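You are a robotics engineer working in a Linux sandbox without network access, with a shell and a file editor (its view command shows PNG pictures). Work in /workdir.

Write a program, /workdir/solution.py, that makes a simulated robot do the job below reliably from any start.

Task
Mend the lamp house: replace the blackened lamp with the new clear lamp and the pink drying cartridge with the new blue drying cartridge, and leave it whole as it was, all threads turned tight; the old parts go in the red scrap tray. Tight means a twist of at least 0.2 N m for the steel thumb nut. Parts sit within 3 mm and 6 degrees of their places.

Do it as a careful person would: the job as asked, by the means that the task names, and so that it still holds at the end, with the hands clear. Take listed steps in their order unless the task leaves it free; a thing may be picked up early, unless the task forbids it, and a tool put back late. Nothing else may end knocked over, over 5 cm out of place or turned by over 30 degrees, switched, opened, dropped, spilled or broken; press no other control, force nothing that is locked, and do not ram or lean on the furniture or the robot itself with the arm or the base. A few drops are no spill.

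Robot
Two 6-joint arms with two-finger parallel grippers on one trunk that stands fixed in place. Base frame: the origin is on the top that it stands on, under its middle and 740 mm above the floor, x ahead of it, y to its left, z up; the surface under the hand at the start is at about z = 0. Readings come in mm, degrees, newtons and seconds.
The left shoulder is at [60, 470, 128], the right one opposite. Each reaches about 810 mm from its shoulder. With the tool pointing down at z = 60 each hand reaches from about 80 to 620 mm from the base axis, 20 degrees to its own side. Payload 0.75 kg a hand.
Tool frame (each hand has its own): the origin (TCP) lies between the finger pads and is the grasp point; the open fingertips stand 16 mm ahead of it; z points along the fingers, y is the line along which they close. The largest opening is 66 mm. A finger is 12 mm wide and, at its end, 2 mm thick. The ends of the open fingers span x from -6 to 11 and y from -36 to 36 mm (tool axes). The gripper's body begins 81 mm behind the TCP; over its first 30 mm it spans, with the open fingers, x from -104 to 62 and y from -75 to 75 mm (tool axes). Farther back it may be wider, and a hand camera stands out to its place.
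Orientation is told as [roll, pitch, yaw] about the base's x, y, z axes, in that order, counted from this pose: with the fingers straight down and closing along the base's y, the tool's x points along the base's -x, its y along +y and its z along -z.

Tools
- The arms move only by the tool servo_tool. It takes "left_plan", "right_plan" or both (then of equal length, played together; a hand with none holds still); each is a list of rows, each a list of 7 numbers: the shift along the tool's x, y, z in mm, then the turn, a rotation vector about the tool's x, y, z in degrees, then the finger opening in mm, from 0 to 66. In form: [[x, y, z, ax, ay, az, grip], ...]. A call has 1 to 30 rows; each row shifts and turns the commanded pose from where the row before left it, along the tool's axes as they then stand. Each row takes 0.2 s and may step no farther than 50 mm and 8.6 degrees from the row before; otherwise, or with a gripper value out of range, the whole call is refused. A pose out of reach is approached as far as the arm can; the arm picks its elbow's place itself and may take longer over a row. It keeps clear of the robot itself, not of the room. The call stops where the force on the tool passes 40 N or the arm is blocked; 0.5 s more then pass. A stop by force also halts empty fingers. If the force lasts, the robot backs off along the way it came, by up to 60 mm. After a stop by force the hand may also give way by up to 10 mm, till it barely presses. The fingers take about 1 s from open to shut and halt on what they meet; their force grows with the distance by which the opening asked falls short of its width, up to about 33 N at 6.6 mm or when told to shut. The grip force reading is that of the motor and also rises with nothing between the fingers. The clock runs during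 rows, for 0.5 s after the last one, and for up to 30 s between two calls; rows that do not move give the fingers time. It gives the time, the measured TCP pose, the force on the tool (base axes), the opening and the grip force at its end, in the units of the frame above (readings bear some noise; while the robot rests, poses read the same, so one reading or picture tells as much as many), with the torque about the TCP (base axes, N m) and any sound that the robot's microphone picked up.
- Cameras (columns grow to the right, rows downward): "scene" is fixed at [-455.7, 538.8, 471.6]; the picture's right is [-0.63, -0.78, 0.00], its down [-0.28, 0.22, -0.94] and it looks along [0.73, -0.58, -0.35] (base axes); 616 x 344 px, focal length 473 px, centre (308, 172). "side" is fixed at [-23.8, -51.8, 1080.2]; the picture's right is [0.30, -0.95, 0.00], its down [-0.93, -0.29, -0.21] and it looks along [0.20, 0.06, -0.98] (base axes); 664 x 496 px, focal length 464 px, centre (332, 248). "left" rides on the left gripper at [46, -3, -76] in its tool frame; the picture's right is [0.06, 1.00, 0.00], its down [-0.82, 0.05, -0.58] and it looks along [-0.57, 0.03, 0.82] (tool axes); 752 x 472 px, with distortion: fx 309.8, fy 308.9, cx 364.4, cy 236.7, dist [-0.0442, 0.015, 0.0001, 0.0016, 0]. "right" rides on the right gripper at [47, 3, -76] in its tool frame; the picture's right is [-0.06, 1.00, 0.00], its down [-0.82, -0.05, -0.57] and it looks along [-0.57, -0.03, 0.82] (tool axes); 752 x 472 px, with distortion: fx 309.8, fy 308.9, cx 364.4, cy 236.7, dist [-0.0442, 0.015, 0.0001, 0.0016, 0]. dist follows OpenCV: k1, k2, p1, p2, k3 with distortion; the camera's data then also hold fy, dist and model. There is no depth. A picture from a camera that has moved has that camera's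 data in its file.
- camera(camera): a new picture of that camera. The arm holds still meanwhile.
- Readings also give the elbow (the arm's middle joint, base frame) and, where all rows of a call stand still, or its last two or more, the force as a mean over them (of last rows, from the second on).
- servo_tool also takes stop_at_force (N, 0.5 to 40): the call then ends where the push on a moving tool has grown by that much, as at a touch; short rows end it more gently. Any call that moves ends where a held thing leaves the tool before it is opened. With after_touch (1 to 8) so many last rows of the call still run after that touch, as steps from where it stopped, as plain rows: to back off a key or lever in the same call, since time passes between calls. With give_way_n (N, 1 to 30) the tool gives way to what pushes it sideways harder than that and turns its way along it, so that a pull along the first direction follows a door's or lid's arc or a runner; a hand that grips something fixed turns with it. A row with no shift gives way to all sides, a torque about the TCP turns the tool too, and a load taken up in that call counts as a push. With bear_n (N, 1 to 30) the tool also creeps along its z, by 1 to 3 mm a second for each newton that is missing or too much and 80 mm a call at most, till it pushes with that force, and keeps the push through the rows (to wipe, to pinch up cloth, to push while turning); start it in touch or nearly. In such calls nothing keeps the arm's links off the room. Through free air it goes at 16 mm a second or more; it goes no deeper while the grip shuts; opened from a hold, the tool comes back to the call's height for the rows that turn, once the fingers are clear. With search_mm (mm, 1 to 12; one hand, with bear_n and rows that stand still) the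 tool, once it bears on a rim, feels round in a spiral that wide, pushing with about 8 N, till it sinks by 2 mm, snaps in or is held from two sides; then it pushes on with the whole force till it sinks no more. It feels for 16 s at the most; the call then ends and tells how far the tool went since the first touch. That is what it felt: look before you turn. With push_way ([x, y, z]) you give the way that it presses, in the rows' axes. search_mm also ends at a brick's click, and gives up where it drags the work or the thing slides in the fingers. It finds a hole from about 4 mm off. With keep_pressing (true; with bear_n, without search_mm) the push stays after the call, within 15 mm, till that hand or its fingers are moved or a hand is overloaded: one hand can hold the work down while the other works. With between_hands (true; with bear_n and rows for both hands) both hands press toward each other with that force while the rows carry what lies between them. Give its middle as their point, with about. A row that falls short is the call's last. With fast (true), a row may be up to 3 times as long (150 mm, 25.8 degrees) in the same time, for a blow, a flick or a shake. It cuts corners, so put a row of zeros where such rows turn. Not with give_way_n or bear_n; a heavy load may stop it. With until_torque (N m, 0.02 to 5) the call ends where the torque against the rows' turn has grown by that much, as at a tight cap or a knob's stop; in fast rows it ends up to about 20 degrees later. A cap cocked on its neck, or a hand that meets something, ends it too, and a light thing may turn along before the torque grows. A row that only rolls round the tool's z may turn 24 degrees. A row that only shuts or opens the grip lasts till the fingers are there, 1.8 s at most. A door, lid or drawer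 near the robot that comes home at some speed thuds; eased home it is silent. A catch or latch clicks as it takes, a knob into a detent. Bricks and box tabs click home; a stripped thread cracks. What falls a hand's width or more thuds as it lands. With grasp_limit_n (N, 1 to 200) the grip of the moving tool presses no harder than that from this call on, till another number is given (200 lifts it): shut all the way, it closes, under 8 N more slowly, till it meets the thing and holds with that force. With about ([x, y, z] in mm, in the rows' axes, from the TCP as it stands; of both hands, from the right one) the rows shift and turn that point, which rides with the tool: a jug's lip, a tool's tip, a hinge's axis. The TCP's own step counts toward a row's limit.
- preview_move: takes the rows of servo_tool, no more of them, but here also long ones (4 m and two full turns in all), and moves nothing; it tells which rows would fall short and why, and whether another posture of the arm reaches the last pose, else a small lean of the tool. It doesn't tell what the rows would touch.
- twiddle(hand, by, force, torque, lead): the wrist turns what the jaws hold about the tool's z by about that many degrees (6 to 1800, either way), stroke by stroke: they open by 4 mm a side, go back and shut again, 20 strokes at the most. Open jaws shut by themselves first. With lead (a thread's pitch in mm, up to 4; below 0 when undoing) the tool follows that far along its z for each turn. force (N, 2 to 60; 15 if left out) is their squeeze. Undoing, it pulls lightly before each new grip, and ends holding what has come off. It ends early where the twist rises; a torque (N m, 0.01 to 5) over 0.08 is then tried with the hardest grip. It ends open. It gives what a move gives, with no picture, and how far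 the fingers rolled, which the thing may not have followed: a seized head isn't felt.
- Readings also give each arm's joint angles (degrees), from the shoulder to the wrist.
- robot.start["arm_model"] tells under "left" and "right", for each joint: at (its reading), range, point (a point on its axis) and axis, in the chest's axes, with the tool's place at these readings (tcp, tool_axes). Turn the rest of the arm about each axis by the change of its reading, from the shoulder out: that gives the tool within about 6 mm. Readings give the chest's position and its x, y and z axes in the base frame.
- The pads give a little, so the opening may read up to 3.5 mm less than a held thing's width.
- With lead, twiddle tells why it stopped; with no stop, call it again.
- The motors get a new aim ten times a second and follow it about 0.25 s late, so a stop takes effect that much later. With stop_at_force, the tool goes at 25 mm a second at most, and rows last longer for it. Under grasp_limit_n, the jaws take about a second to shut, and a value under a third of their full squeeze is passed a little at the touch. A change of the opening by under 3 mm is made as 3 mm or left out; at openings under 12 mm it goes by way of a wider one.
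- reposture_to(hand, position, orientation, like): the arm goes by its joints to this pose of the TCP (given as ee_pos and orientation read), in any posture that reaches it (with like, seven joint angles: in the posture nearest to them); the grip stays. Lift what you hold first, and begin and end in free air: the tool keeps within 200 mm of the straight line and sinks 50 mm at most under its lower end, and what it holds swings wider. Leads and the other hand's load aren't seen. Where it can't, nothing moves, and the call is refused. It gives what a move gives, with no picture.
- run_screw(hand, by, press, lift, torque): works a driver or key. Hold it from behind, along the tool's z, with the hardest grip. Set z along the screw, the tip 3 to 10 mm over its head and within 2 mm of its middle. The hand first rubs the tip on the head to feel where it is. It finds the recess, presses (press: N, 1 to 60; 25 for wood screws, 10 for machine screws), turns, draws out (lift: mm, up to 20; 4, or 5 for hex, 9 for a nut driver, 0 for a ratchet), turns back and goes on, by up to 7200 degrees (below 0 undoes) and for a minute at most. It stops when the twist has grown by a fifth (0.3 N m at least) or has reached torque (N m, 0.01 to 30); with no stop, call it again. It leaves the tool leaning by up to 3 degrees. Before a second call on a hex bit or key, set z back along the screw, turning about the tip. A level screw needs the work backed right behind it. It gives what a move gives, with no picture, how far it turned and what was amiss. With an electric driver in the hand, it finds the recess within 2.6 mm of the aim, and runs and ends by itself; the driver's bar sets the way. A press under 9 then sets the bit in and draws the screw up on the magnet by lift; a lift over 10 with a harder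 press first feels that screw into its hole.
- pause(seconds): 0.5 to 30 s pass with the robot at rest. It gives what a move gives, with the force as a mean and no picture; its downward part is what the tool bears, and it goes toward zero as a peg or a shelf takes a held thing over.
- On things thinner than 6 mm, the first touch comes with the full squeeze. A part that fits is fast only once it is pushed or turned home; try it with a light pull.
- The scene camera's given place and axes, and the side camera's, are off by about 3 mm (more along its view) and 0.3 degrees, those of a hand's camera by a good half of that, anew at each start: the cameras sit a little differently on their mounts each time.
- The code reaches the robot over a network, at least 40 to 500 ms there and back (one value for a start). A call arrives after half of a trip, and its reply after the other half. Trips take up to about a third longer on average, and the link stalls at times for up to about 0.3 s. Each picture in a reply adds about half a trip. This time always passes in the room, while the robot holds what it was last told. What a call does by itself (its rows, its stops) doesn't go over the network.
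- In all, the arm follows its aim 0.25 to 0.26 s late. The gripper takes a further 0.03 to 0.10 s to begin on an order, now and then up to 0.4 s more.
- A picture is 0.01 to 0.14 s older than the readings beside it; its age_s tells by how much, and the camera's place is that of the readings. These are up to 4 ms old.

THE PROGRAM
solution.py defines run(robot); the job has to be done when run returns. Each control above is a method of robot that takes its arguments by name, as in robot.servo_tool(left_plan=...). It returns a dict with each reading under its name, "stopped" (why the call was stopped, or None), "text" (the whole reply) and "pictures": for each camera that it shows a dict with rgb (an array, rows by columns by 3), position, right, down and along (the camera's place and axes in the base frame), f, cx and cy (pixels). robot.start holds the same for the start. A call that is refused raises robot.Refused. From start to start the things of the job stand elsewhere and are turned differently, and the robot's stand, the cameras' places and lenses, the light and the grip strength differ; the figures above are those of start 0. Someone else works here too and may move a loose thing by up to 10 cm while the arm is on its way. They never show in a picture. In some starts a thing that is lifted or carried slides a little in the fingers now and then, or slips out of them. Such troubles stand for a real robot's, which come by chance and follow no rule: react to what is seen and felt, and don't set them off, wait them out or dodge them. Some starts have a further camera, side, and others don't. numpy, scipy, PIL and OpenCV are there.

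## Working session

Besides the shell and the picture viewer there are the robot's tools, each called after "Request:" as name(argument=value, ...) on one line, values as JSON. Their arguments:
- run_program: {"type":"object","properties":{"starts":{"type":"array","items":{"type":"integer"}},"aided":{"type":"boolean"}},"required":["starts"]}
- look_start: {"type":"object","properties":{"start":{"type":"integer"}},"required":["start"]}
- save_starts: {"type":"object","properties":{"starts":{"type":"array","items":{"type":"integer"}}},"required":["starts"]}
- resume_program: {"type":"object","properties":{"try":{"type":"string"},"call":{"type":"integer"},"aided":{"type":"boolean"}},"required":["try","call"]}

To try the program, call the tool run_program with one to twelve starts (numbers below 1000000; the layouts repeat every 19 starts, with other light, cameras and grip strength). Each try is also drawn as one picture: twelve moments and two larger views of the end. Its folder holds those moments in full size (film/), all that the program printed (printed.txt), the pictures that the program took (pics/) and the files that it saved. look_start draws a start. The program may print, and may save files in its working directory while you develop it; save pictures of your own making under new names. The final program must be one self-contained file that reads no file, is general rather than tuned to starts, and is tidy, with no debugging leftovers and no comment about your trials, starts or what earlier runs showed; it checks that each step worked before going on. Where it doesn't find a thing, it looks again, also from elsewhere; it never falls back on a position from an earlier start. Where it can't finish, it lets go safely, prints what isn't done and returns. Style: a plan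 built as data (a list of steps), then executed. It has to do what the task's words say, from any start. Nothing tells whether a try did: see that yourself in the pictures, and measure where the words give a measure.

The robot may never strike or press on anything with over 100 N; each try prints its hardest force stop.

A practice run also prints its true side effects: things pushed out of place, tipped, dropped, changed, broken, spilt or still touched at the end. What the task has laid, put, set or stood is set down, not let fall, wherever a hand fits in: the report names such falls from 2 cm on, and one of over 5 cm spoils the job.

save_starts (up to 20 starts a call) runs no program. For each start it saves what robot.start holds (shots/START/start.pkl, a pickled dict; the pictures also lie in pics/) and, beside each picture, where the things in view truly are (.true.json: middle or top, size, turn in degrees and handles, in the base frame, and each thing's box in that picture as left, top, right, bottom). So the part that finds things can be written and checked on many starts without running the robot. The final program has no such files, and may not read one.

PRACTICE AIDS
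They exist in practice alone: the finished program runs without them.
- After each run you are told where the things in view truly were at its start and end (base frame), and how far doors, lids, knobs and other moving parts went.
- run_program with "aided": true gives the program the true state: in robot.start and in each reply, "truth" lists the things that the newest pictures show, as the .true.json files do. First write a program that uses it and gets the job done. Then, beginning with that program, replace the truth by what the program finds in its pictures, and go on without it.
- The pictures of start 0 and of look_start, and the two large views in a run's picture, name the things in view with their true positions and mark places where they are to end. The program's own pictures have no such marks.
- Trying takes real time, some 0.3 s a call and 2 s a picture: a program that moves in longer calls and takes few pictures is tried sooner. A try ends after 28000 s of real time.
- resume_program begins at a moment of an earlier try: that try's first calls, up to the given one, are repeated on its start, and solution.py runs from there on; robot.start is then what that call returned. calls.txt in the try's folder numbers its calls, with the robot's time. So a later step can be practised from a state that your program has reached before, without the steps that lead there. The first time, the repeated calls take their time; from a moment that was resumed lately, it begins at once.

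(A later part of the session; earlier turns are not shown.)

```bash
cd /workdir && cat src/d_things.py
```

```text
# ------------------------------------------------------------------ the things

class Thing:
    """Something that stands free, or is carried by a host: the lamp house or a hand."""

    GROUND = "table"
    usual, sure = 0, 0.5

    def __init__(self, name, shape, patches, low, high, rests=(np.eye(4),), cell=10, yaws=range(0, 180, 10)):
        self.name, self.shape, self.rests, self.cell, self.yaws = name, shape, rests, cell, yaws
        self.low, self.high = np.array(low, float), np.array(high, float)
        self.corners = np.array(list(product(*zip(low, high))), float)
        self.hull = np.array(list(product(*(np.linspace(a, b, 2 + int((b - a) / 28)) for a, b in zip(low, high)))))
        self.patches = [patches.resting(rest, self.corners, 1.2 * cell + 2, self.GROUND) for rest in rests]
        self.host, self.local, self.floor, self.grasp = None, None, 0.0, None
        self.near, self.not_at, self.doubted = None, [], False

    @property
    def T(self):
        return self.local if self.host is None else self.host.T @ self.local

    @property
    def known(self):
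        return self.local is not None and (not isinstance(self.host, Thing) or self.host.known)

    @property
    def middle(self):
        return carry(self.T, (self.low + self.high) / 2)

    def put(self, local, host=None):
        self.host, self.local = host, local

    def lose(self):
        self.near = self.middle
        self.put(None)

    def resting(self):
        """The number of the way in which it rests, and its place (x, y, yaw) on the table."""
        way = int(np.argmin([abs(rest[2, 2] - self.T[2, 2]) for rest in self.rests]))
        rest = self.rests[way]
        if abs(rest[2, 2]) < 0.5:
            return way, np.r_[self.middle[:2], heading(self.T[:3, 2])]
        level = self.T @ inv(rest)
        return way, np.r_[level[:2, 3], heading(level[:3, 0])]


class Grasp:
    """The tool's pose in a part's frame, the part's width there, and how far the jaws open for it."""

    AWKWARD = 3

    def __init__(self, T, width, play, cost=0.0):
        self.T, self.width, self.opening, self.cost = T, width, width + play, cost


class Part(Thing):
    """A round part with its origin at its lower end, gripped from above, aslant or by its ends."""

    GROUND = "ground"
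    SPINS = range(0, 360, 15)

    def __init__(self, name, shape, patches, length, width, widest, middle, sure=0.58):
        radius, self.stands = (width + widest) / 4, length < width
        lying = pose(Z * radius, turn(Y * 90) @ turn(Z * 180)) @ pose((0, 0, -length / 2))
        super().__init__(name, shape, patches, (-widest / 2, -widest / 2, 0), (widest / 2, widest / 2, length),
                         (np.eye(4), lying), 5, range(0, 360, 20))
        self.usual, self.sure = int(not self.stands), sure
        self.grasps = [Grasp(pose((PAD, 0, length + 6), DOWN), width, 10)] if self.stands else []
        slants = {38: 0.2, 46: 0, 55: 0.3, 66: 0.6, 90: 0.6, 115: 3, 132: 3}
        for slant, roll, lean, along in product(slants, (0, 180), (0, -20, 20), (0, -10, 9)):
            sin, cos = np.sin(np.radians(slant)), abs(np.cos(np.radians(slant)))
            beyond = min(10, (radius - 2.5 - 5.5 * cos - (width / 2 + 4) * np.sin(np.radians(abs(lean)))) / sin)
            if beyond > 2 and (not along or (slant >= 66 and not self.stands)):
                held = pose(Z * (middle + along), turn(Z * lean) @ turn(Y * slant) @ DOWN @ turn(Z * roll))
                cost = slants[slant] + 0.7 * (roll == 0) + Grasp.AWKWARD * (bool(lean) + bool(along))
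                self.grasps.append(Grasp(held @ pose((-3, 0, beyond - 16)), width, 9, cost))
        for roll, lean in product((90, -90), (0, -25, 25)):
            held = pose(Z * length / 2, turn(Z * lean) @ turn(Y * 90) @ DOWN @ turn(Z * roll))
            self.grasps.append(Grasp(held @ pose((-3, 0, min(radius - 4, 8) - 16)), length, 9, 4 + abs(lean) / 25))


class Hood(Thing):
    SPINS = (0,)
    stands = True
    grasps = [Grasp(flat(0, 0, yaw) @ pose((2, 0, 88), DOWN), 10, 16) for yaw in (0, 180)]


STUDS = (-48.0, 48.0)
HOOD_SEAT, LAMP_SEAT, CARTRIDGE_SEAT = pose((0, 0, 30)), pose((-18, 0, 30.5)), pose((20.8, 0, 29.8))
NUT_SEATS = [pose((x, 0, 96)) for x in STUDS]
TRAY_FLOOR, TIGHT = 4.0, 0.21
SPUN = {spin: flat(0, 0, spin) for spin in Part.SPINS}
LEAFLET_REST = pose((0, -97, 1), turn(X * -28.4))


@lru_cache(maxsize=None)
def bare_house():
    """How the lamp house looks without its hood."""
    patches = Patches().face("grey", (-78, -39, 0, 39, 78), (-43, -25, 25, 43), [30], Z)
    return Thing("lamp house", Shape(), patches, (-85, -50, 0), (85, 50, 30)).patches


def make_house():
    shape = Shape().box((-85, -50, 0), (85, 50, 30), "cool", 5).box((45, -60, 5), (70, -50, 25))
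    shape.box((-70, 50, 5), (-45, 60, 25))
    x = LAMP_SEAT[0, 3]
    shape.rod(x, 0, 30, 41.5, 14.5).ring(x, 0, 41.5, 14.5, "light").ring(x, 0, 41.5, 8.3, "dark")
    x = CARTRIDGE_SEAT[0, 3]
    shape.rod(x, 0, 30, 43.5, 14, "dark").rim(x, 0, 43.5, 14, 1, "dark").rim(x, 0, 30, 14, -1, "dark")
    for x in STUDS:
        shape = shape + Shape(1.5).rod(x, 0, 30, 93, 4.8, "any").rod(x, 0, 93, 104, 3, "any").ring(x, 0, 105, 2.3, "any")
    patches = Patches().face("green", (-12, -4, 4, 12), [0], [117], Z)
    patches.face("dark top", (-26, 0, 26), (-21, 21), [96], Z).face("dark top", (-60, 60), (-24, 24), [96], Z)
    for way in (-1, 1):
        patches.face("green", (-10, 0, 10), [5 * way], [108], Y * way)
        patches.face("dark side", (-58, -40, 40, 58), [29 * way], (38, 62, 88), Y * way)
        patches.face("dark side", [65 * way], (-20, 0, 20), (38, 62, 88), X * way)
        patches.face("grey", (-78, -40, 0, 40, 78), [42 * way], [30], Z + Y * 3 * way)
        patches.face("grey", [77 * way], (-25, 0, 25), [30], Z + X * 3 * way)
    return Thing("lamp house", shape, patches, (-85, -50, 0), (85, 50, 96), cell=8)


def make_hood():
    shape = Shape().box((-65, -29, 0), (65, 29, 66), "dark").box((-17, -5, 64), (17, 5, 90), "green", 2)
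    patches = Patches().face("green", (-12, -4, 4, 12), [0], [87], Z)
    patches.face("dark", (-60, -26, 0, 26, 60), (-23, 23), [66], Z)
    for way in (-1, 1):
        shape.ring(48 * way, 0, 66, 3.5, "any")
        patches.face("dark", (-58, -40, 40, 58), [29 * way], (8, 32, 58), Y * way)
        patches.face("dark", [65 * way], (-20, 0, 20), (8, 32, 58), X * way)
    return Hood("hood", shape, patches, (-65, -29, 0), (65, 29, 66), cell=8)


def make_nut(name):
    shape = Shape(1.5).rod(0, 0, 0, 4.5, 8).rod(0, 0, 4.5, 17, 12.65, "any").rim(0, 0, 4.5, 12.65, -1, "any")
    shape.ring(0, 0, 17, 12.6, "light").ring(0, 0, 17, 3.4, "dark")
    patches = Patches().disc("pale", 8, 17).disc("pale", 8, 0, -1).barrel("grey", 12.7, (5, 12))
    return Part(name, shape, patches, 17, 25.4, 25.4, 10)


def make_lamp(name, clear):
    shape = Shape(1.5).rod(0, 0, 1, 11.2, 7.85, "brass").rim(0, 0, 0.2, 7.2, -1, "brass")
    shape.rod(0, 0, 11.2, 19.2, 14.8, "any").rim(0, 0, 11.2, 14.8, -1, "any").ring(0, 0, 19.2, 14.8, "any")
    tone = "any" if clear else "dark"
    shape.rod(0, 0, 19.2, 51, 14, tone, clear).rim(0, 0, 51, 14, 1, tone)
    shape.rod(0, 0, 51, 56, 9, None, clear).rim(0, 0, 56, 9, 1, tone)
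    if clear:
        shape.rod(0, 0, 25, 45, 7.5, "any").ring(0, 0, 45, 7.5, "any")
    colour = "grey" if clear else "dark"
    patches = Patches().barrel("brass", 7.65, (2, 5, 8)).disc("brass", 4, 0, -1)
    patches.barrel(colour, 13.1, (24, 31, 38, 45, 51)).disc(colour, 6, 56)
    return Part(name, shape, patches, 56, 28, 30, 35)


def make_cartridge(name, colour, tone):
    shape = Shape(1.5).rod(0, 0, 0, 6.3, 9.8, "light").rim(0, 0, 0.5, 9.3, -1, "light").rim(0, 0, 6.3, 9.8, -1, tone, True)
    shape.rod(0, 0, 6.3, 42, 8.8, tone).rod(0, 0, 42, 48, 10, tone).rim(0, 0, 48, 10, 1, tone)
    patches = Patches().barrel(colour, 9, (11, 20, 29, 38, 45)).disc(colour, 6, 48)
    patches.barrel("grey", 9.8, (1, 3)).disc("grey", 5, 0, -1)
    return Part(name, shape, patches, 48, 19.6, 20, 29, 0.45)


def make_holder():
    shape = Shape().box((-100.5, -24, 0), (100.5, 24, 19))
    for way in (-1, 1):
        shape.line((-98, 24 * way, 19), (98, 24 * way, 19), Y * way, "light")
        shape.line((100.5 * way, -21, 19), (100.5 * way, 21, 19), X * way, "light")
    for x, radius in ((-77.7, 8.66), (-25.9, 10.65), (25.9, 8.66), (77.7, 10.65)):
        shape.ring(x, 0, 19, radius, "dark")
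    patches = Patches().face("white", (-95, -52, 0, 52, 95), (-18, 0, 18), [19], Z)
    patches.face("dim", (-77.7, -25.9, 25.9, 77.7), (-2, 2), [19], Z)
    return Thing("holder", shape, patches, (-100.5, -24, 0), (100.5, 24, 19), cell=8)


def make_tray():
    shape = Shape().box((-84, -54, 0), (84, 54, 2)).box((-85, -55, 0), (85, 55, 30), "red", 1.5, solid=False)
    for way in (-1, 1):
        shape.box((-84, 53 * way - 1.5, 0), (84, 53 * way + 1.5, 29))
        shape.box((83 * way - 1.5, -54, 0), (83 * way + 1.5, 54, 29))
    patches = Patches().face("red", (-77, -40, 0, 40, 77), (-47, 0, 47), [28], Z)
    return Thing("tray", shape, patches, (-85, -55, 0), (85, 55, 30))


def make_leaflet():
    """The leaning board, in a frame with z up its face."""
    shape = Shape(6).box((-212, 0, 0), (212, 5, 302)).box((-170, 0, 0), (170, 90, 210)).box((-170, 0, 0), (170, 170, 110))
    for way in (-1, 1):
        shape.line((210 * way, 0, 0), (210 * way, 0, 300), X * way, "any")
        shape.line((-210, 0, 150 + 150 * way), (210, 0, 150 + 150 * way), Z * way, "cool" if way < 0 else "any")
    patches = Patches().face("dark", (-45, -20, 0), [0], [88], -Y).face("dark", (85, 125, 165), [0], (55, 85), -Y)
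    patches.face("dark", [160], [0], [215], -Y)
    patches.face("pale", (-190, -130, -70, 35, 120, 190), [0], [8], -Y).face("pale", (-170, -80, 20), [0], [240], -Y)
    patches.face("pale", (-198, 200), [0], (60, 110, 160, 230), -Y).face("pale", (-80, 30), [0], [130], -Y)
    return Thing("leaflet", shape, patches, (-210, 0, 0), (210, 0, 30), (LEAFLET_REST,), 18, range(0, 360, 8))


def robot_bodies():
    """The mast between the arms and the feet of the arms."""
    feet = Shape().rod(0, 0, 0, 45, 50).box((-34, -32, 0), (36, 32, 88))
    for y in (-470, 470):
        feet.rod(60, y, 0, 20, 108).rod(60, y, 0, 150, 70).box((-155, y - 50, 0), (0, y + 50, 60))
    return [(feet, np.eye(4)), (Shape().rod(0, 0, 0, 900, 26), pose((3, 0, 71), turn(Y * -18)))]
```

```bash
cd /workdir && cat src/e_room.py
```

```text
# ------------------------------------------------------------------ the room: where things are, and the ways between them

class Site:
    """A pose for a part: on a thing that then carries it (host) or on the table, with the lift that clears it."""

    def __init__(self, T, host=None, lift=45.0, cost=0.0, floor=0.0):
        self.T, self.host, self.lift, self.cost, self.floor = T, host, lift, cost, floor


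class Hop:
    """One carry of a part: the arm, the grasp, and the tool's poses at the start and at the site."""

    def __init__(self, arm, grasp, start, site, end):
        self.arm, self.grasp, self.start, self.site, self.end = arm, grasp, start, site, end


class Room:
    BACK_OFF = 65.0

    def __init__(self, arms):
        self.arms, self.fixed, self.taken, self.troubles = arms, robot_bodies(), [], []
        self.leaflet, self.tray, self.house, self.holder = make_leaflet(), make_tray(), make_house(), make_holder()
        self.hood, self.nuts = make_hood(), [make_nut("thumb nut") for _ in STUDS]
        self.old_lamp, self.new_lamp = make_lamp("blackened lamp", False), make_lamp("clear lamp", True)
        self.old_cartridge = make_cartridge("pink cartridge", "pink", "red")
        self.new_cartridge = make_cartridge("blue cartridge", "blue", "blue")
        self.things = [self.leaflet, self.tray, self.house, self.holder, self.new_cartridge, self.new_lamp,
                       self.hood, *self.nuts, self.old_lamp, self.old_cartridge]
        for thing, seat in zip(self.things[6:], (HOOD_SEAT, *NUT_SEATS, LAMP_SEAT, CARTRIDGE_SEAT)):
            thing.put(seat, self.house)

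    def carried_by(self, host):
        return [thing for thing in self.things if thing.host is host]

    def whole(self, thing):
        """The shape of a thing together with what sits on it."""
        return sum((part.shape.moved(part.local[:3, 3]) for part in self.carried_by(thing)), thing.shape)

    def bodies(self, without=(), held=False):
        return self.fixed + [(thing.shape, thing.T) for thing in self.things if thing.known and thing not in without
                             and thing.host not in without and (held or not isinstance(thing.host, Arm))]

    def distance(self, points, without=()):
        return np.min([shape.distance(carry(inv(T), points)) for shape, T in self.bodies(without)], 0)

    # ---- seeing

    def prepare(self, views, thing):
        """Tell the views what may stand in front of a thing."""
        for view in views:
            links = [body for arm in self.arms if np.linalg.norm(arm.T[:3, 3] - view.eye) > 150 for body in arm.bodies()]
            view.blockers = self.bodies([thing], True) + links

    def patches(self, thing):
        return bare_house() if thing is self.house and self.hood.host is not thing else thing.patches

    def search(self, thing, views, near=None, within=np.inf, way=None, but=()):
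        """Look for a thing by its colours: anywhere on the table or near a place, resting in any way or a given one."""
        def allowed(xy):
            ok = (np.abs(xy - (150, 0)) < (620, 560)).all(1)
            if thing is not self.leaflet:
                ok &= self.distance(np.c_[xy, np.full(len(xy), 12.0)], [thing]) > thing.high[1] * 0.8 - 6
            for wrong in [*thing.not_at, *but]:
                ok &= np.linalg.norm(xy - wrong, axis=1) > 22
            return ok if near is None else ok & (np.linalg.norm(xy - near[:2], axis=1) < within)

        self.prepare(views, thing)
        found = {i: patches.search(views, thing.cell, thing.yaws, allowed)
                 for i, patches in enumerate(self.patches(thing)) if way in (None, i)}
        way = max(found, key=lambda i: found[i][1] + 0.2 * (i == thing.usual))
        place, evidence = found[way]
        log("search", thing.name, way, place, evidence)
        if evidence < 0.42:
            return False
        if thing.known and thing.yaws[-1] < 180 and abs(wrap(place[2] - thing.resting()[1][2])) > 90:
            place[2] += 180
        in_tray = thing is not self.tray and self.in_tray(place)
        thing.floor = TRAY_FLOOR * in_tray
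        thing.put(flat(*place, thing.floor) @ thing.rests[way])
        if not isinstance(thing, Part):
            sigma = (8, 6, 3, 0.05, 2, 3) if thing is self.leaflet else (8, 8, 0.1, 0.05, 0.05, 4)
            fit = fit_shape(views, self.whole(thing), thing.T, sigma)
            thing.put(fit.T if fit.share > 0.45 else thing.T)
        return True

    def in_tray(self, place):
        return self.tray.known and bool((np.abs(carry(inv(self.tray.T), np.r_[place[:2], 0])[:2]) < (82, 52)).all())

    def evidence(self, thing, views):
        """How strongly each of the views bears out that a thing is still in its place."""
        self.prepare(views, thing)
        way, place = thing.resting()
        places = place + np.array([(x, y, 0) for x, y in product((-4, 0, 4), repeat=2)])
        return np.array([self.patches(thing)[way].evidence(view, places, True).max() for view in views])

    def refit(self, thing, view, reach=14, doubt=(5, 5, 2, 0.7, 0.7, 4), share=0.45, count=14):
        """Measure a free thing's pose by its edges in a hand's picture; tells the share of them that it found."""
        self.prepare([view], thing)
        way, place = thing.resting()
        rest = thing.rests[way]
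        guess = flat(*place, thing.floor) @ rest
        sigma = np.abs(np.reshape(doubt, (2, 3)) @ rest[:3, :3]).ravel()
        fit = seek_shape(view, self.whole(thing), guess, sigma, reach, level=True)
        log("refit", thing.name, fit, guess)
        if fit.share < share or fit.count < count:
            return 0.0
        thing.put(fit.T)
        return fit.share

    def refind(self, thing, view, near, within):
        """Find a thing afresh in a hand's picture: of the likely places and ways of resting, the one its edges bear out."""
        def rate(reach, doubt):
            share = self.refit(thing, view, reach, (doubt, doubt, 2, 0.7, 0.7, 9), thing.sure, 35)
            apart = thing.host is not None or self.distance(thing.middle[None], [thing])[0] > 4
            found.append((share * apart, thing.local, thing.floor))

        found, tried = [(0.0, thing.local, thing.floor)], []
        if thing.known:
            rate(100, 35)
        while len(tried) < 8 and max(entry[0] for entry in found) < thing.sure + 0.08:
            spots = []
            for way in range(len(thing.rests)):
                if self.search(thing, [view], near, within, way, tried):
                    spots.append(thing.middle[:2])
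                    rate(24, 7)
            if not spots:
                break
            tried += spots
        share, thing.local, thing.floor = max(found, key=lambda entry: entry[0])
        return share

    def refit_round(self, thing, view):
        """Measure the neighbours of a thing too, so that the gaps between them are right."""
        for other in self.things[1:]:
            if other is not thing and other.host is None and other.known:
                if other.shape.distance(carry(inv(other.T), carry(thing.T, thing.hull))).min() < 60:
                    self.refit(other, view, 20, share=0.62, count=50)

    # ---- moving clear of things

    def clearance(self, arm, poses, width, load=None, without=()):
        """For each pose of the tool: the posture, the degrees to the joints' limits, and the free space round the arm."""
        q, elbow, wrist, room = arm.reach(poses)
        spheres = hand_spheres(width)
        fingers = spheres[:, 3] < 10
        if load is not None:
            spheres = np.vstack([spheres, np.c_[carry(load.local, load.hull), np.zeros(len(load.hull))]])
            fingers = np.r_[fingers, np.ones(len(spheres) - len(fingers), bool)]
        ok = room > -4
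        T, t = np.reshape(poses, (-1, 4, 4))[ok], np.linspace(0.15, 1, 6)[:, None]
        points = np.concatenate([spheres[:, :3] @ T[:, :3, :3].transpose(0, 2, 1) + T[:, None, :3, 3],
                                 wrist[ok, None] + t * (elbow - wrist)[ok, None]], 1)
        radii, fingers = np.r_[spheres[:, 3], np.full(6, 55.0)], np.r_[fingers, np.zeros(6, bool)]
        low = points[..., 2] - radii
        free = np.full(len(q), -99.0)
        free[ok] = np.minimum(self.distance(points, without) - radii, np.where(fingers & (low > -0.5), low + 10, low)).min(1)
        return q, room, free

    def route(self, arm, goal):
        """Postures that lead the arm and its load to a pose, clear of all that is known."""
        load = next(iter(self.carried_by(arm)), None)
        width = max(arm.width, arm.grip)

        def steps(a, b):
            far, angle = gap(arm.kin.forward(np.r_[a[:5], 0]), arm.kin.forward(np.r_[b[:5], 0]))
            n = int(max(1.15 * far / 28, (1.1 * angle + abs(a[5] - b[5])) / 7.5, np.abs(a - b)[:5].max() / 7)) + 1
            return list(np.linspace(a, b, n + 1)[1:])

        def free(postures):
            _, room, space = self.clearance(arm, [arm.kin.forward(q) for q in postures], width, load)
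            return np.where(room > -3, space, -99)

        def clear(a, b):
            path = steps(a, b)
            tool = np.array([arm.kin.forward(q)[:3, 3] for q in path])
            need = np.minimum(*(np.minimum(space - 1 + margin / 96 * np.linalg.norm(tool - T[:3, 3], axis=1), margin)
                                for space, T in zip(ends, (arm.T, goal))))
            return (free(path) > need).all()

        def straightened(corners):
            if len(corners) < 2:
                return []
            onward = next(i for i in range(len(corners) - 1, 0, -1) if i == 1 or clear(corners[0], corners[i]))
            return steps(corners[0], corners[onward]) + straightened(corners[onward:])

        start, end, tucked = arm.posture, arm.kin.angles(goal), arm.kin.angles(arm.home)
        ends, random = np.maximum(free([start, end]), -5), np.random.default_rng(len(self.troubles))
        trees = [[start]], [[end]]
        for tried in range(900):
            margin = (24, 12, 4)[tried // 300]
            own, other = trees[tried % 2], trees[1 - tried % 2]
            branch = own[int(len(own) * random.uniform() ** 2) * (tried > 40)]
            if tried % 300:
                aim = np.r_[branch[-1][0], tucked[1:5], branch[-1][5]] if tried > 40 and tried % 4 < 2 else other[0][0]
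                q = branch[-1] + random.uniform(0, 0.6) * (aim - branch[-1]) * random.integers(0, 2, 6).clip(tried % 3 > 0)
                via = arm.kin.angles(shifted(arm.kin.forward(q), random.normal((0, 0, 90), 45, 3) * min(0.25 + tried / 80, random.uniform(0.2, 1.6))))
                if free([via])[0] < 0.6 * margin or not clear(branch[-1], via):
                    continue
                own.append(branch := branch + [via])
            for partner in other[:1] + sorted(other[1:], key=lambda chain: np.abs(chain[-1] - branch[-1]).sum())[:2]:
                if clear(branch[-1], partner[-1]):
                    corners = branch + partner[::-1]
                    return straightened(corners[::-1] if tried % 2 else corners)
        raise Hitch(f"no free way for the {arm.side} arm")

    def vantages(self, arm, target, distance):
        """Free poses from which the hand's camera has a place in view, and their postures."""
        outward = heading(target - arm.kin.shoulder)
        tilts = [np.zeros(3)] + [turn(Z * (outward + way)) @ Y * -tilt for way, tilt in
                                 ((0, 25), (0, 45), (60, 35), (-60, 35), (100, 30), (-100, 30), (180, 15))]
        poses = np.array([pose(target, turn(tilt) @ turn(Z * (outward + yaw)) @ DOWN) @ pose((8, 0, -distance))
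                          for tilt in tilts for yaw in range(-135, 136, 45)])
        q, room, free = self.clearance(arm, poses, 66)
        good = (room > 6) & (free > 28)
        return poses[good], q[good]

    # ---- where parts can be set down, and how they get there

    def table_sites(self, part, costs, count):
        """The best free sites on the table, which surely extends between the things that stand on it."""
        feet = [(x, y) for x in (-120, 140) for y in (-470, 470)]
        outline = np.vstack([feet] + [carry(thing.T, thing.corners)[:, :2] for thing in self.things
                                      if thing.known and thing.host is None])
        sides = ConvexHull(outline).equations
        spots = np.array([(x, y, 0.0) for x in range(-300, 640, 30) for y in range(-360, 361, 30)])
        spots = spots[[not self.in_tray(p) and all(np.linalg.norm(p - t) > 45 for t in self.taken) for p in spots]]
        rests = [flat(0, 0, yaw) @ part.rests[not part.stands] for yaw in range(0, 360, 30 if part not in self.nuts else 360)]
        points = spots[:, None, None] + np.array([carry(rest, part.hull) for rest in rests])
        inside = -(points[..., :2] @ sides[:, :2].T + sides[:, 2]).max((2, 3))
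        space = self.distance(points, [part]).min(2)
        total = costs(spots)[:, None] + np.clip((55 - space) / 15, 0, 3) + np.clip((60 - inside) / 40, 0, 2)
        total[(space < 20) | (inside < 0)] = np.inf
        return [Site(shifted(rests[k], spots[i]), cost=total[i, k]) for i in np.argsort(total.min(1))[:count]
                for k in np.flatnonzero(np.isfinite(total[i]))]

    def tray_sites(self, part):
        sites = []
        for x, y, yaw in product((-48, -24, 0, 24, 48), (-18, 0, 18), range(0, 360, 30)):
            T = self.tray.T @ flat(x, y, yaw, TRAY_FLOOR) @ part.rests[1]
            axis = carry(T, np.outer(np.linspace(0, 1, 5), Z * part.high[2]))
            if self.distance(axis + Z * 14, [part]).min() > part.high[0] + 6:
                sites.append(Site(T, lift=50, cost=(48 - abs(x)) / 40, floor=TRAY_FLOOR))
        return sites

    def house_site(self, part, seat):
        return Site(self.house.T @ seat, self.house, 36.0 if part in self.nuts else 88.0)

    def access(self, arm, part, grasp, sites):
        """For each site, the cost of holding the part there in this grasp, and the tool's pose."""
        numbers, tools = zip(*[(i, site.T @ SPUN[spin] @ grasp.T) for i, site in enumerate(sites)
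                               for spin in (part.SPINS if site.T[2, 2] > 0.7 else (0,))])
        numbers, tools = np.array(numbers), np.array(tools)
        lifts = np.array([site.lift for site in sites])[numbers, None] * Z
        shifts = [0 * lifts, lifts, -self.BACK_OFF * tools[:, :3, 2], 0.4 * lifts, -0.4 * self.BACK_OFF * tools[:, :3, 2]]
        cost, posture = np.where(tools[:, 2, 2] < -0.25, grasp.cost, np.inf), np.zeros((len(tools), 6))
        for k, shift in enumerate(shifts):
            alive = np.flatnonzero(np.isfinite(cost))
            if len(alive):
                poses = tools[alive]
                poses[:, :3, 3] += shift[alive]
                q, room, free = self.clearance(arm, poses, grasp.opening, without=[part])
                posture[alive] = q if k == 0 else posture[alive]
                tight = np.clip(1 - room / 20, 0, 1) ** 2 + 2 * np.clip(1 - free / 14, 0, 1) ** 2
                cost[alive] += np.where((room > 0) & (free > 0) & (np.abs(q - posture[alive]).max(1) < 60), tight, np.inf)
        lens, feet = (tools @ arm.mount)[:, :3, 3], np.array([site.T[:3, 3] for site in sites])[numbers] + 12 * Z
        alive = np.isfinite(cost)
        sight = lens[alive, None] + np.linspace(0.1, 0.65, 6)[:, None] * (feet - lens)[alive, None]
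        cost[alive] += 3 * np.clip(1 - self.distance(sight, [part]).min(1) / 16, 0, 1)
        cost += np.abs(posture[:, 5]) / 400 + np.abs(posture[:, 3]) / 100
        best = [np.flatnonzero(numbers == i)[np.argmin(cost[numbers == i])] for i in range(len(sites))]
        return cost[best], tools[best]

    def plan(self, part, goals, house_arm, held=None):
        """The first hop of the best way to a goal: at once, or through one or two regrasps on the table."""
        def costs(spots):
            return sum(np.linalg.norm(spots[:, :2] - p[:2], axis=1) for p in (part.middle, goals[0].T[:3, 3])) / 250

        @lru_cache(maxsize=None)
        def layer(name):
            if name == "start":
                return [self.house_site(part, part.local) if part.host is self.house else Site(part.T)]
            if name == "goal":
                return goals
            return self.table_sites(part, costs, 30)

        @lru_cache(maxsize=None)
        def table(option, name):
            (arm, grasp), sites = option, layer(name)
            barred = not sites or (sites[0].host and (grasp.cost >= Grasp.AWKWARD or part.stands and (arm is not house_arm or grasp.T[2, 2] > -0.99)))
            if barred:
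                return np.full(max(len(sites), 1), np.inf), None
            cost, tools = self.access(arm, part, grasp, sites)
            return cost + np.array([site.cost for site in sites]) / 2 + 2 * self.troubles.count((part, *option)), tools

        def after(names):
            """For each site of the first layer, the cost of going on from there through the others."""
            if len(names) == 1:
                return 0.0
            onward = {option: (table(option, names[1])[0] + after(names[1:])).min() for option in options}
            return np.min([table(o, names[0])[0] + 5 + onward[o] for o in options if np.isfinite(onward[o])]
                          or [np.inf], 0)

        options = [(arm, grasp) for arm, grasp in product(self.arms, part.grasps) if grasp.cost < Grasp.AWKWARD]
        firsts = {held: 0.0} if held else {o: table(o, "start")[0][0] for o in product(self.arms, part.grasps)}
        firsts = {o: firsts[o] for rank, o in enumerate(sorted(firsts, key=firsts.get))
                  if np.isfinite(firsts[o]) and (o in options or rank < 6)}
        ways = [("goal",)] + ([("table", "goal"), ("table", "table", "goal")] if isinstance(part, Part) else [])
        best, least = None, np.inf
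        for names in ways:
            if least > 5 * len(names) + 3 and firsts:
                onward = after(names)
                for option, first in firsts.items():
                    cost, tools = table(option, names[0])
                    i = int(np.argmin(cost + onward))
                    if first + (cost + onward)[i] < least:
                        least = first + (cost + onward)[i]
                        start = None if held else table(option, "start")[1][0]
                        best = Hop(*option, start, layer(names[0])[i], tools[i])
        log("plan", part.name, best, least)
        return best
```

```bash
cd /workdir && cat src/f_eyes.py; cat build.py; cat lg.sh nl.sh
```

```text
# ------------------------------------------------------------------ finding the things and calibrating the arms

class Eyes:
    """Keeps the room's model true to the pictures."""

    ERRORS = np.array([1.5, 1.5, 1.5, 3, 3, 3, 0.4, 0.4])

    def __init__(self, robot, room):
        self.robot, self.room = robot, room
        self.cameras = [name for name in robot.start["pictures"] if name not in ("left", "right")]
        self.sightings, self.priors = [], {}

    def fixed_views(self):
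        return [View(self.robot.camera(camera=name)["pictures"][name]) for name in self.cameras]

    def travel(self, arm, goal):
        """Send the other arm home and take this one to a pose."""
        for mover, T in [(other, other.home) for other in self.room.arms if other is not arm] + [(arm, goal)]:
            if gap(mover.T, T)[0] > (1 if mover is arm else 50) or (mover is arm and gap(mover.T, T)[1] > 1):
                mover.follow(self.room.route(mover, T), 32)

    def wake(self):
        """Raise the hands over all that stands on the table, and let the cameras find their fingers."""
        for arm in self.room.arms:
            arm.grip = 66.0
            way = arm.home[:3, 3] - arm.T[:3, 3]
            raised = np.array([shifted(arm.T, Z * max(way[2], 1) + share * way * (1, 1, 0)) for share in np.linspace(0, 1, 21)])
            arm.go(raised[np.argmax(arm.reach(raised)[3] > 3)], 30)
            inward = -np.sign(arm.home[1, 3])
            for yaw in (0, 40, 80):
                arm.go(pose(arm.home[:3, 3], turn(Z * yaw * inward) @ DOWN), 30)
                if arm.find_fingers():
                    break

    def sight(self, arm, view, landmark, reach):
        """Note where a hand's picture shows a landmark, whatever the arm's readings say."""
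        self.room.prepare([view], landmark)
        view.blockers = [] if reach > 30 else view.blockers
        fit = seek_shape(view, self.room.whole(landmark), landmark.T, (15, 15, 15, 4, 4, 4), reach)
        log("sight", arm.side, landmark.name, fit, landmark.T)
        if fit.share < 0.55 or fit.count < 50:
            return False
        weight = np.linalg.cholesky(np.linalg.inv(2 * fit.doubt + np.diag(np.square([0.5] * 3 + [0.15] * 3)))).T
        self.sightings.append((arm, arm.q, landmark, inv(arm.T) @ fit.T, weight))
        self.priors.setdefault(landmark, (flat(*landmark.resting()[1]), np.array([40, 40, 6])))
        return True

    def calibrate(self):
        """Fit the errors of the joints and the places of the landmarks to all sightings."""
        arms, marks = self.room.arms, list(self.priors)

        def unpack(x):
            return (dict(zip(arms, x[:16].reshape(2, 8) * self.ERRORS)),
                    {mark: self.priors[mark][0] @ flat(*(self.priors[mark][1] * own))
                     for mark, own in zip(marks, x[16:].reshape(-1, 3))})

        def misses(x):
            errors, places = unpack(x)
            rows = [x]
            for arm, q, mark, seen, weight in self.sightings:
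                off = inv(arm.kin.forward(arm.kin.bent(q, errors[arm])) @ seen) @ places[mark]
                miss = weight @ np.r_[off[:3, 3], turn_of(off[:3, :3])]
                rows.append(miss / (1 + miss @ miss / 40) ** 0.25)
            return np.concatenate(rows)

        errors, places = unpack(least_squares(misses, np.zeros(16 + 3 * len(marks)), max_nfev=30).x)
        for arm in arms:
            arm.errors = errors[arm]
        for mark in marks:
            mark.put(places[mark])
        log("errors", errors[arms[0]], errors[arms[1]])

    def overview(self):
        """Pictures from high above with both hands, placed by what they show of the tray and the house."""
        room, shots = self.room, []
        for arm in room.arms:
            side = np.sign(arm.home[1, 3])
            for x, y, yaw, tilt in ((250, 260, -110, 0), (300, 150, -170, -10), (330, 170, -60, 10), (180, 280, -140, 5)):
                outward = heading(np.array([x, y * side, 0]) - arm.kin.shoulder)
                T = pose((x, y * side, 335), turn(turn(Z * outward) @ Y * -tilt) @ turn(Z * yaw * side) @ DOWN)
                self.travel(arm, T)
                view = arm.look()
                shots.append((arm, arm.q, view))
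                for mark in (room.tray, room.house):
                    before = mark.local
                    settled = any(a is arm for a, *_ in self.sightings)
                    if not (settled and mark.known and self.sight(arm, view, mark, 25)):
                        if not (room.search(mark, [view], *([mark.middle, 120] if mark.known else [])) and self.sight(arm, view, mark, 12)):
                            mark.put(before)
                    if self.sightings:
                        self.calibrate()
                        view.T = arm.T @ arm.mount
        for arm, q, view in shots:
            view.T = arm.kin.forward(arm.kin.bent(q, arm.errors)) @ arm.mount
        return [view for _, _, view in shots]

    def survey(self):
        """Find the six things that stand on the table."""
        room, views = self.room, self.fixed_views()
        if any(view.T[2, 2] < -0.6 for view in views):
            for thing in room.things[:6]:
                if room.search(thing, views) and thing in (room.tray, room.house, room.holder):
                    self.priors[thing] = (flat(*thing.resting()[1]), np.array([4, 4, 1]))
        if not all(thing.known for thing in room.things[:4]):
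            views += self.overview()
            for thing in room.things[:6]:
                if thing not in self.priors:
                    room.search(thing, views)
        for thing in (room.house, room.tray):
            if not thing.known:
                raise Hitch(f"the {thing.name} is not to be seen")

    def tune(self, arm):
        """Look at the nearest landmarks from the postures that tell most about the arm's errors."""
        room = self.room
        marks = sorted((m for m in (room.house, room.holder, room.tray) if m.known),
                       key=lambda m: np.linalg.norm(m.middle - arm.kin.shoulder) - 150 * (m is room.house) + 60 * (m is room.tray))
        choices = []
        for mark in marks[:2]:
            for T, q in zip(*room.vantages(arm, mark.T[:3, 3] + Z * 0.6 * mark.high[2], 135)):
                back = inv(mark.T)
                offs = [back @ arm.kin.forward(arm.kin.bent(q, 0.1 * e)) @ inv(T) @ mark.T for e in np.diag(self.ERRORS)]
                slopes = np.array([np.r_[off[:3, 3], 2 * turn_of(off[:3, :3])] for off in offs]) * 10
                choices.append((mark, T, q, slopes @ slopes.T))
        known, seen = np.eye(8), 0
        for _ in range(9):
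            if seen == 5 or not choices:
                break
            gains = [np.linalg.slogdet(known + gain)[1] - np.abs(q - arm.posture).max() / 250
                     + 6 * (seen == 0) * (mark is marks[0]) + 30 * (seen == 0) * -T[2, 2] for mark, T, q, gain in choices]
            mark, T, _, gain = choices.pop(int(np.argmax(gains)))
            self.travel(arm, T)
            view = arm.look()
            if self.sight(arm, view, mark, (60, 35, 22)[min(seen, 2)]):
                self.calibrate()
                known, seen = known + gain, seen + 1
        if seen < 3:
            raise Hitch(f"the {arm.side} hand does not see its landmarks")

    def refresh(self):
        """Check with the fixed cameras that the larger things are still where they were."""
        room, views = self.room, self.fixed_views()
        for thing in room.things:
            if thing.host is None and thing.known and not isinstance(thing, Part):
                evidence = room.evidence(thing, views)
                if evidence.max() < 0.2 and evidence.min() < -0.15:
                    log("moved", thing.name, evidence)
                    room.search(thing, views, thing.middle, 140)

    def look_at(self, target, distance):
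        """A picture of a place, from as straight above as the nearest hand gets; None if no hand gets there."""
        room = self.room
        for arm in sorted(room.arms, key=lambda a: np.linalg.norm(a.kin.shoulder - target)):
            poses, postures = room.vantages(arm, target, distance)
            if len(poses) and room.hood.host is not arm:
                arm.grip = arm.grip if room.carried_by(arm) else 66.0
                self.travel(arm, poses[np.argmin(np.abs(postures - arm.posture).max(1) + 500 * poses[:, 2, 2])])
                return arm, arm.look()
        return None, None

    def hunt(self, thing):
        """Find a thing that is not where it was: with the fixed cameras, then with the hands from many places."""
        room, views = self.room, self.fixed_views()
        near = thing.middle if thing.known else thing.near
        near = np.array([200.0, 0, 0]) if near is None else near * (1, 1, 0)
        targets = [np.array([x, y, 0.0]) for x, y in product((-120, 110, 300, 480), (-260, -90, 90, 260))]
        targets = [near] + sorted(targets, key=lambda p: np.linalg.norm(p - near))
        before = thing.local
        if room.search(thing, views, near, 250):
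            targets.insert(0, thing.middle * (1, 1, 0))
        thing.local = before
        for target in targets:
            _, view = self.look_at(target, 190)
            if view and room.refind(thing, view, target, 240):
                return
        if not thing.known:
            raise Hitch(f"the {thing.name} is not to be seen")

    def check(self, arm, thing, reach=14, view=None, **options):
        """Measure a thing's pose with the hand's camera. If it has moved or gone, the step starts over."""
        view = view or arm.look()
        before = thing.T
        if not (self.room.refit(thing, view, reach, **options) or self.room.refind(thing, view, thing.middle, 140)):
            thing.doubted = not isinstance(thing, Part)
            if not thing.doubted:
                thing.not_at = thing.not_at[-1:] + [thing.middle[:2]]
                thing.lose()
            raise Hitch(f"the {thing.name} is not where it was")
        far, angle = gap(before, thing.T)
        if far > 22 or angle > 22:
            raise Hitch(f"the {thing.name} has moved")
        return view

    def in_hand(self, arm, part):
        """Measure how a part sits between the fingers."""
        if arm.width < part.grasp.width - 7:
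            raise Hitch(f"the {part.name} has slipped out")
        view = arm.look()
        sigma = np.abs(np.array([(3.5, 0.4, 3.5), (0.6, 3.5, 0.6)]) @ part.local[:3, :3]).ravel()
        slides = [pose((x, 0, 16 + z), turn(Y * angle)) @ pose(-16 * Z)
                  for x, z, angle in ((0, 0, 0), (0, 5, 0), (0, 10, 0), (4, 3, 0), (-4, 3, 0), (0, 0, 8), (0, 0, -8))]
        fit = best_fit(view, part.shape, part.T, sigma, [arm.T @ slide @ part.local for slide in slides])
        log("in hand", part.name, fit, part.T)
        if fit.share < 0.43:
            fit = seek_shape(view, part.shape, part.T, 3 * sigma, 45)
            log("in hand again", part.name, fit, part.T)
        if fit.share > 0.43:
            part.put(inv(arm.T) @ fit.T, arm)
        return view
import glob,sys,re
src=''.join(open(f).read() for f in sorted(glob.glob('/workdir/src/*.py')))
open('/workdir/devsol.py','w').write(src+open('/workdir/devlog.py').read())
if len(sys.argv)>1 and sys.argv[1]=='final':
    open('/workdir/solution.py','w').write(''.join(l for l in src.splitlines(True) if not l.lstrip().startswith('log(')))
elif len(sys.argv)>1:
    open('/workdir/solution.py','w').write("import sys\nsys.path.insert(0,'/workdir')\nfrom devsol import dev_run\ndef run(robot):\n    dev_run(robot,%s)\n"%sys.argv[1])
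# lg.sh [run] [width] [from line pattern]: log without routine refits
d=${1:-$(ls -d runs/* | tail -1)}; [ -d "$d" ] || d=$(ls -d runs/$d*)
grep -v "refit .* fit 0.[6-9]\|refit .* fit 1.00\| miss " $d/log.txt | sed 's/array//; s/  */ /g' | cut -c1-${2:-160}
# nl.sh run fromstep : nut strokes with the house place
d=$(ls -d runs/$1*); sed -n "/STEP ${2:-14}/,\$p" $d/log.txt | grep "stroke\|tug\|HITCH\|refit lamp\|STEP\|searched" | sed 's/refit lamp house fit/H/; s/  */ /g; s/\[ /[/g; s/^\[\([0-9]*\)|[0-9]*\]/\1/; s/ p\[[^]]*\]//; s/M\[.*, /M/' | awk '/ H /{h=$0; sub(/.*@/,"@",h); next} {print $0, h; h=""}' | cut -c1-100
```

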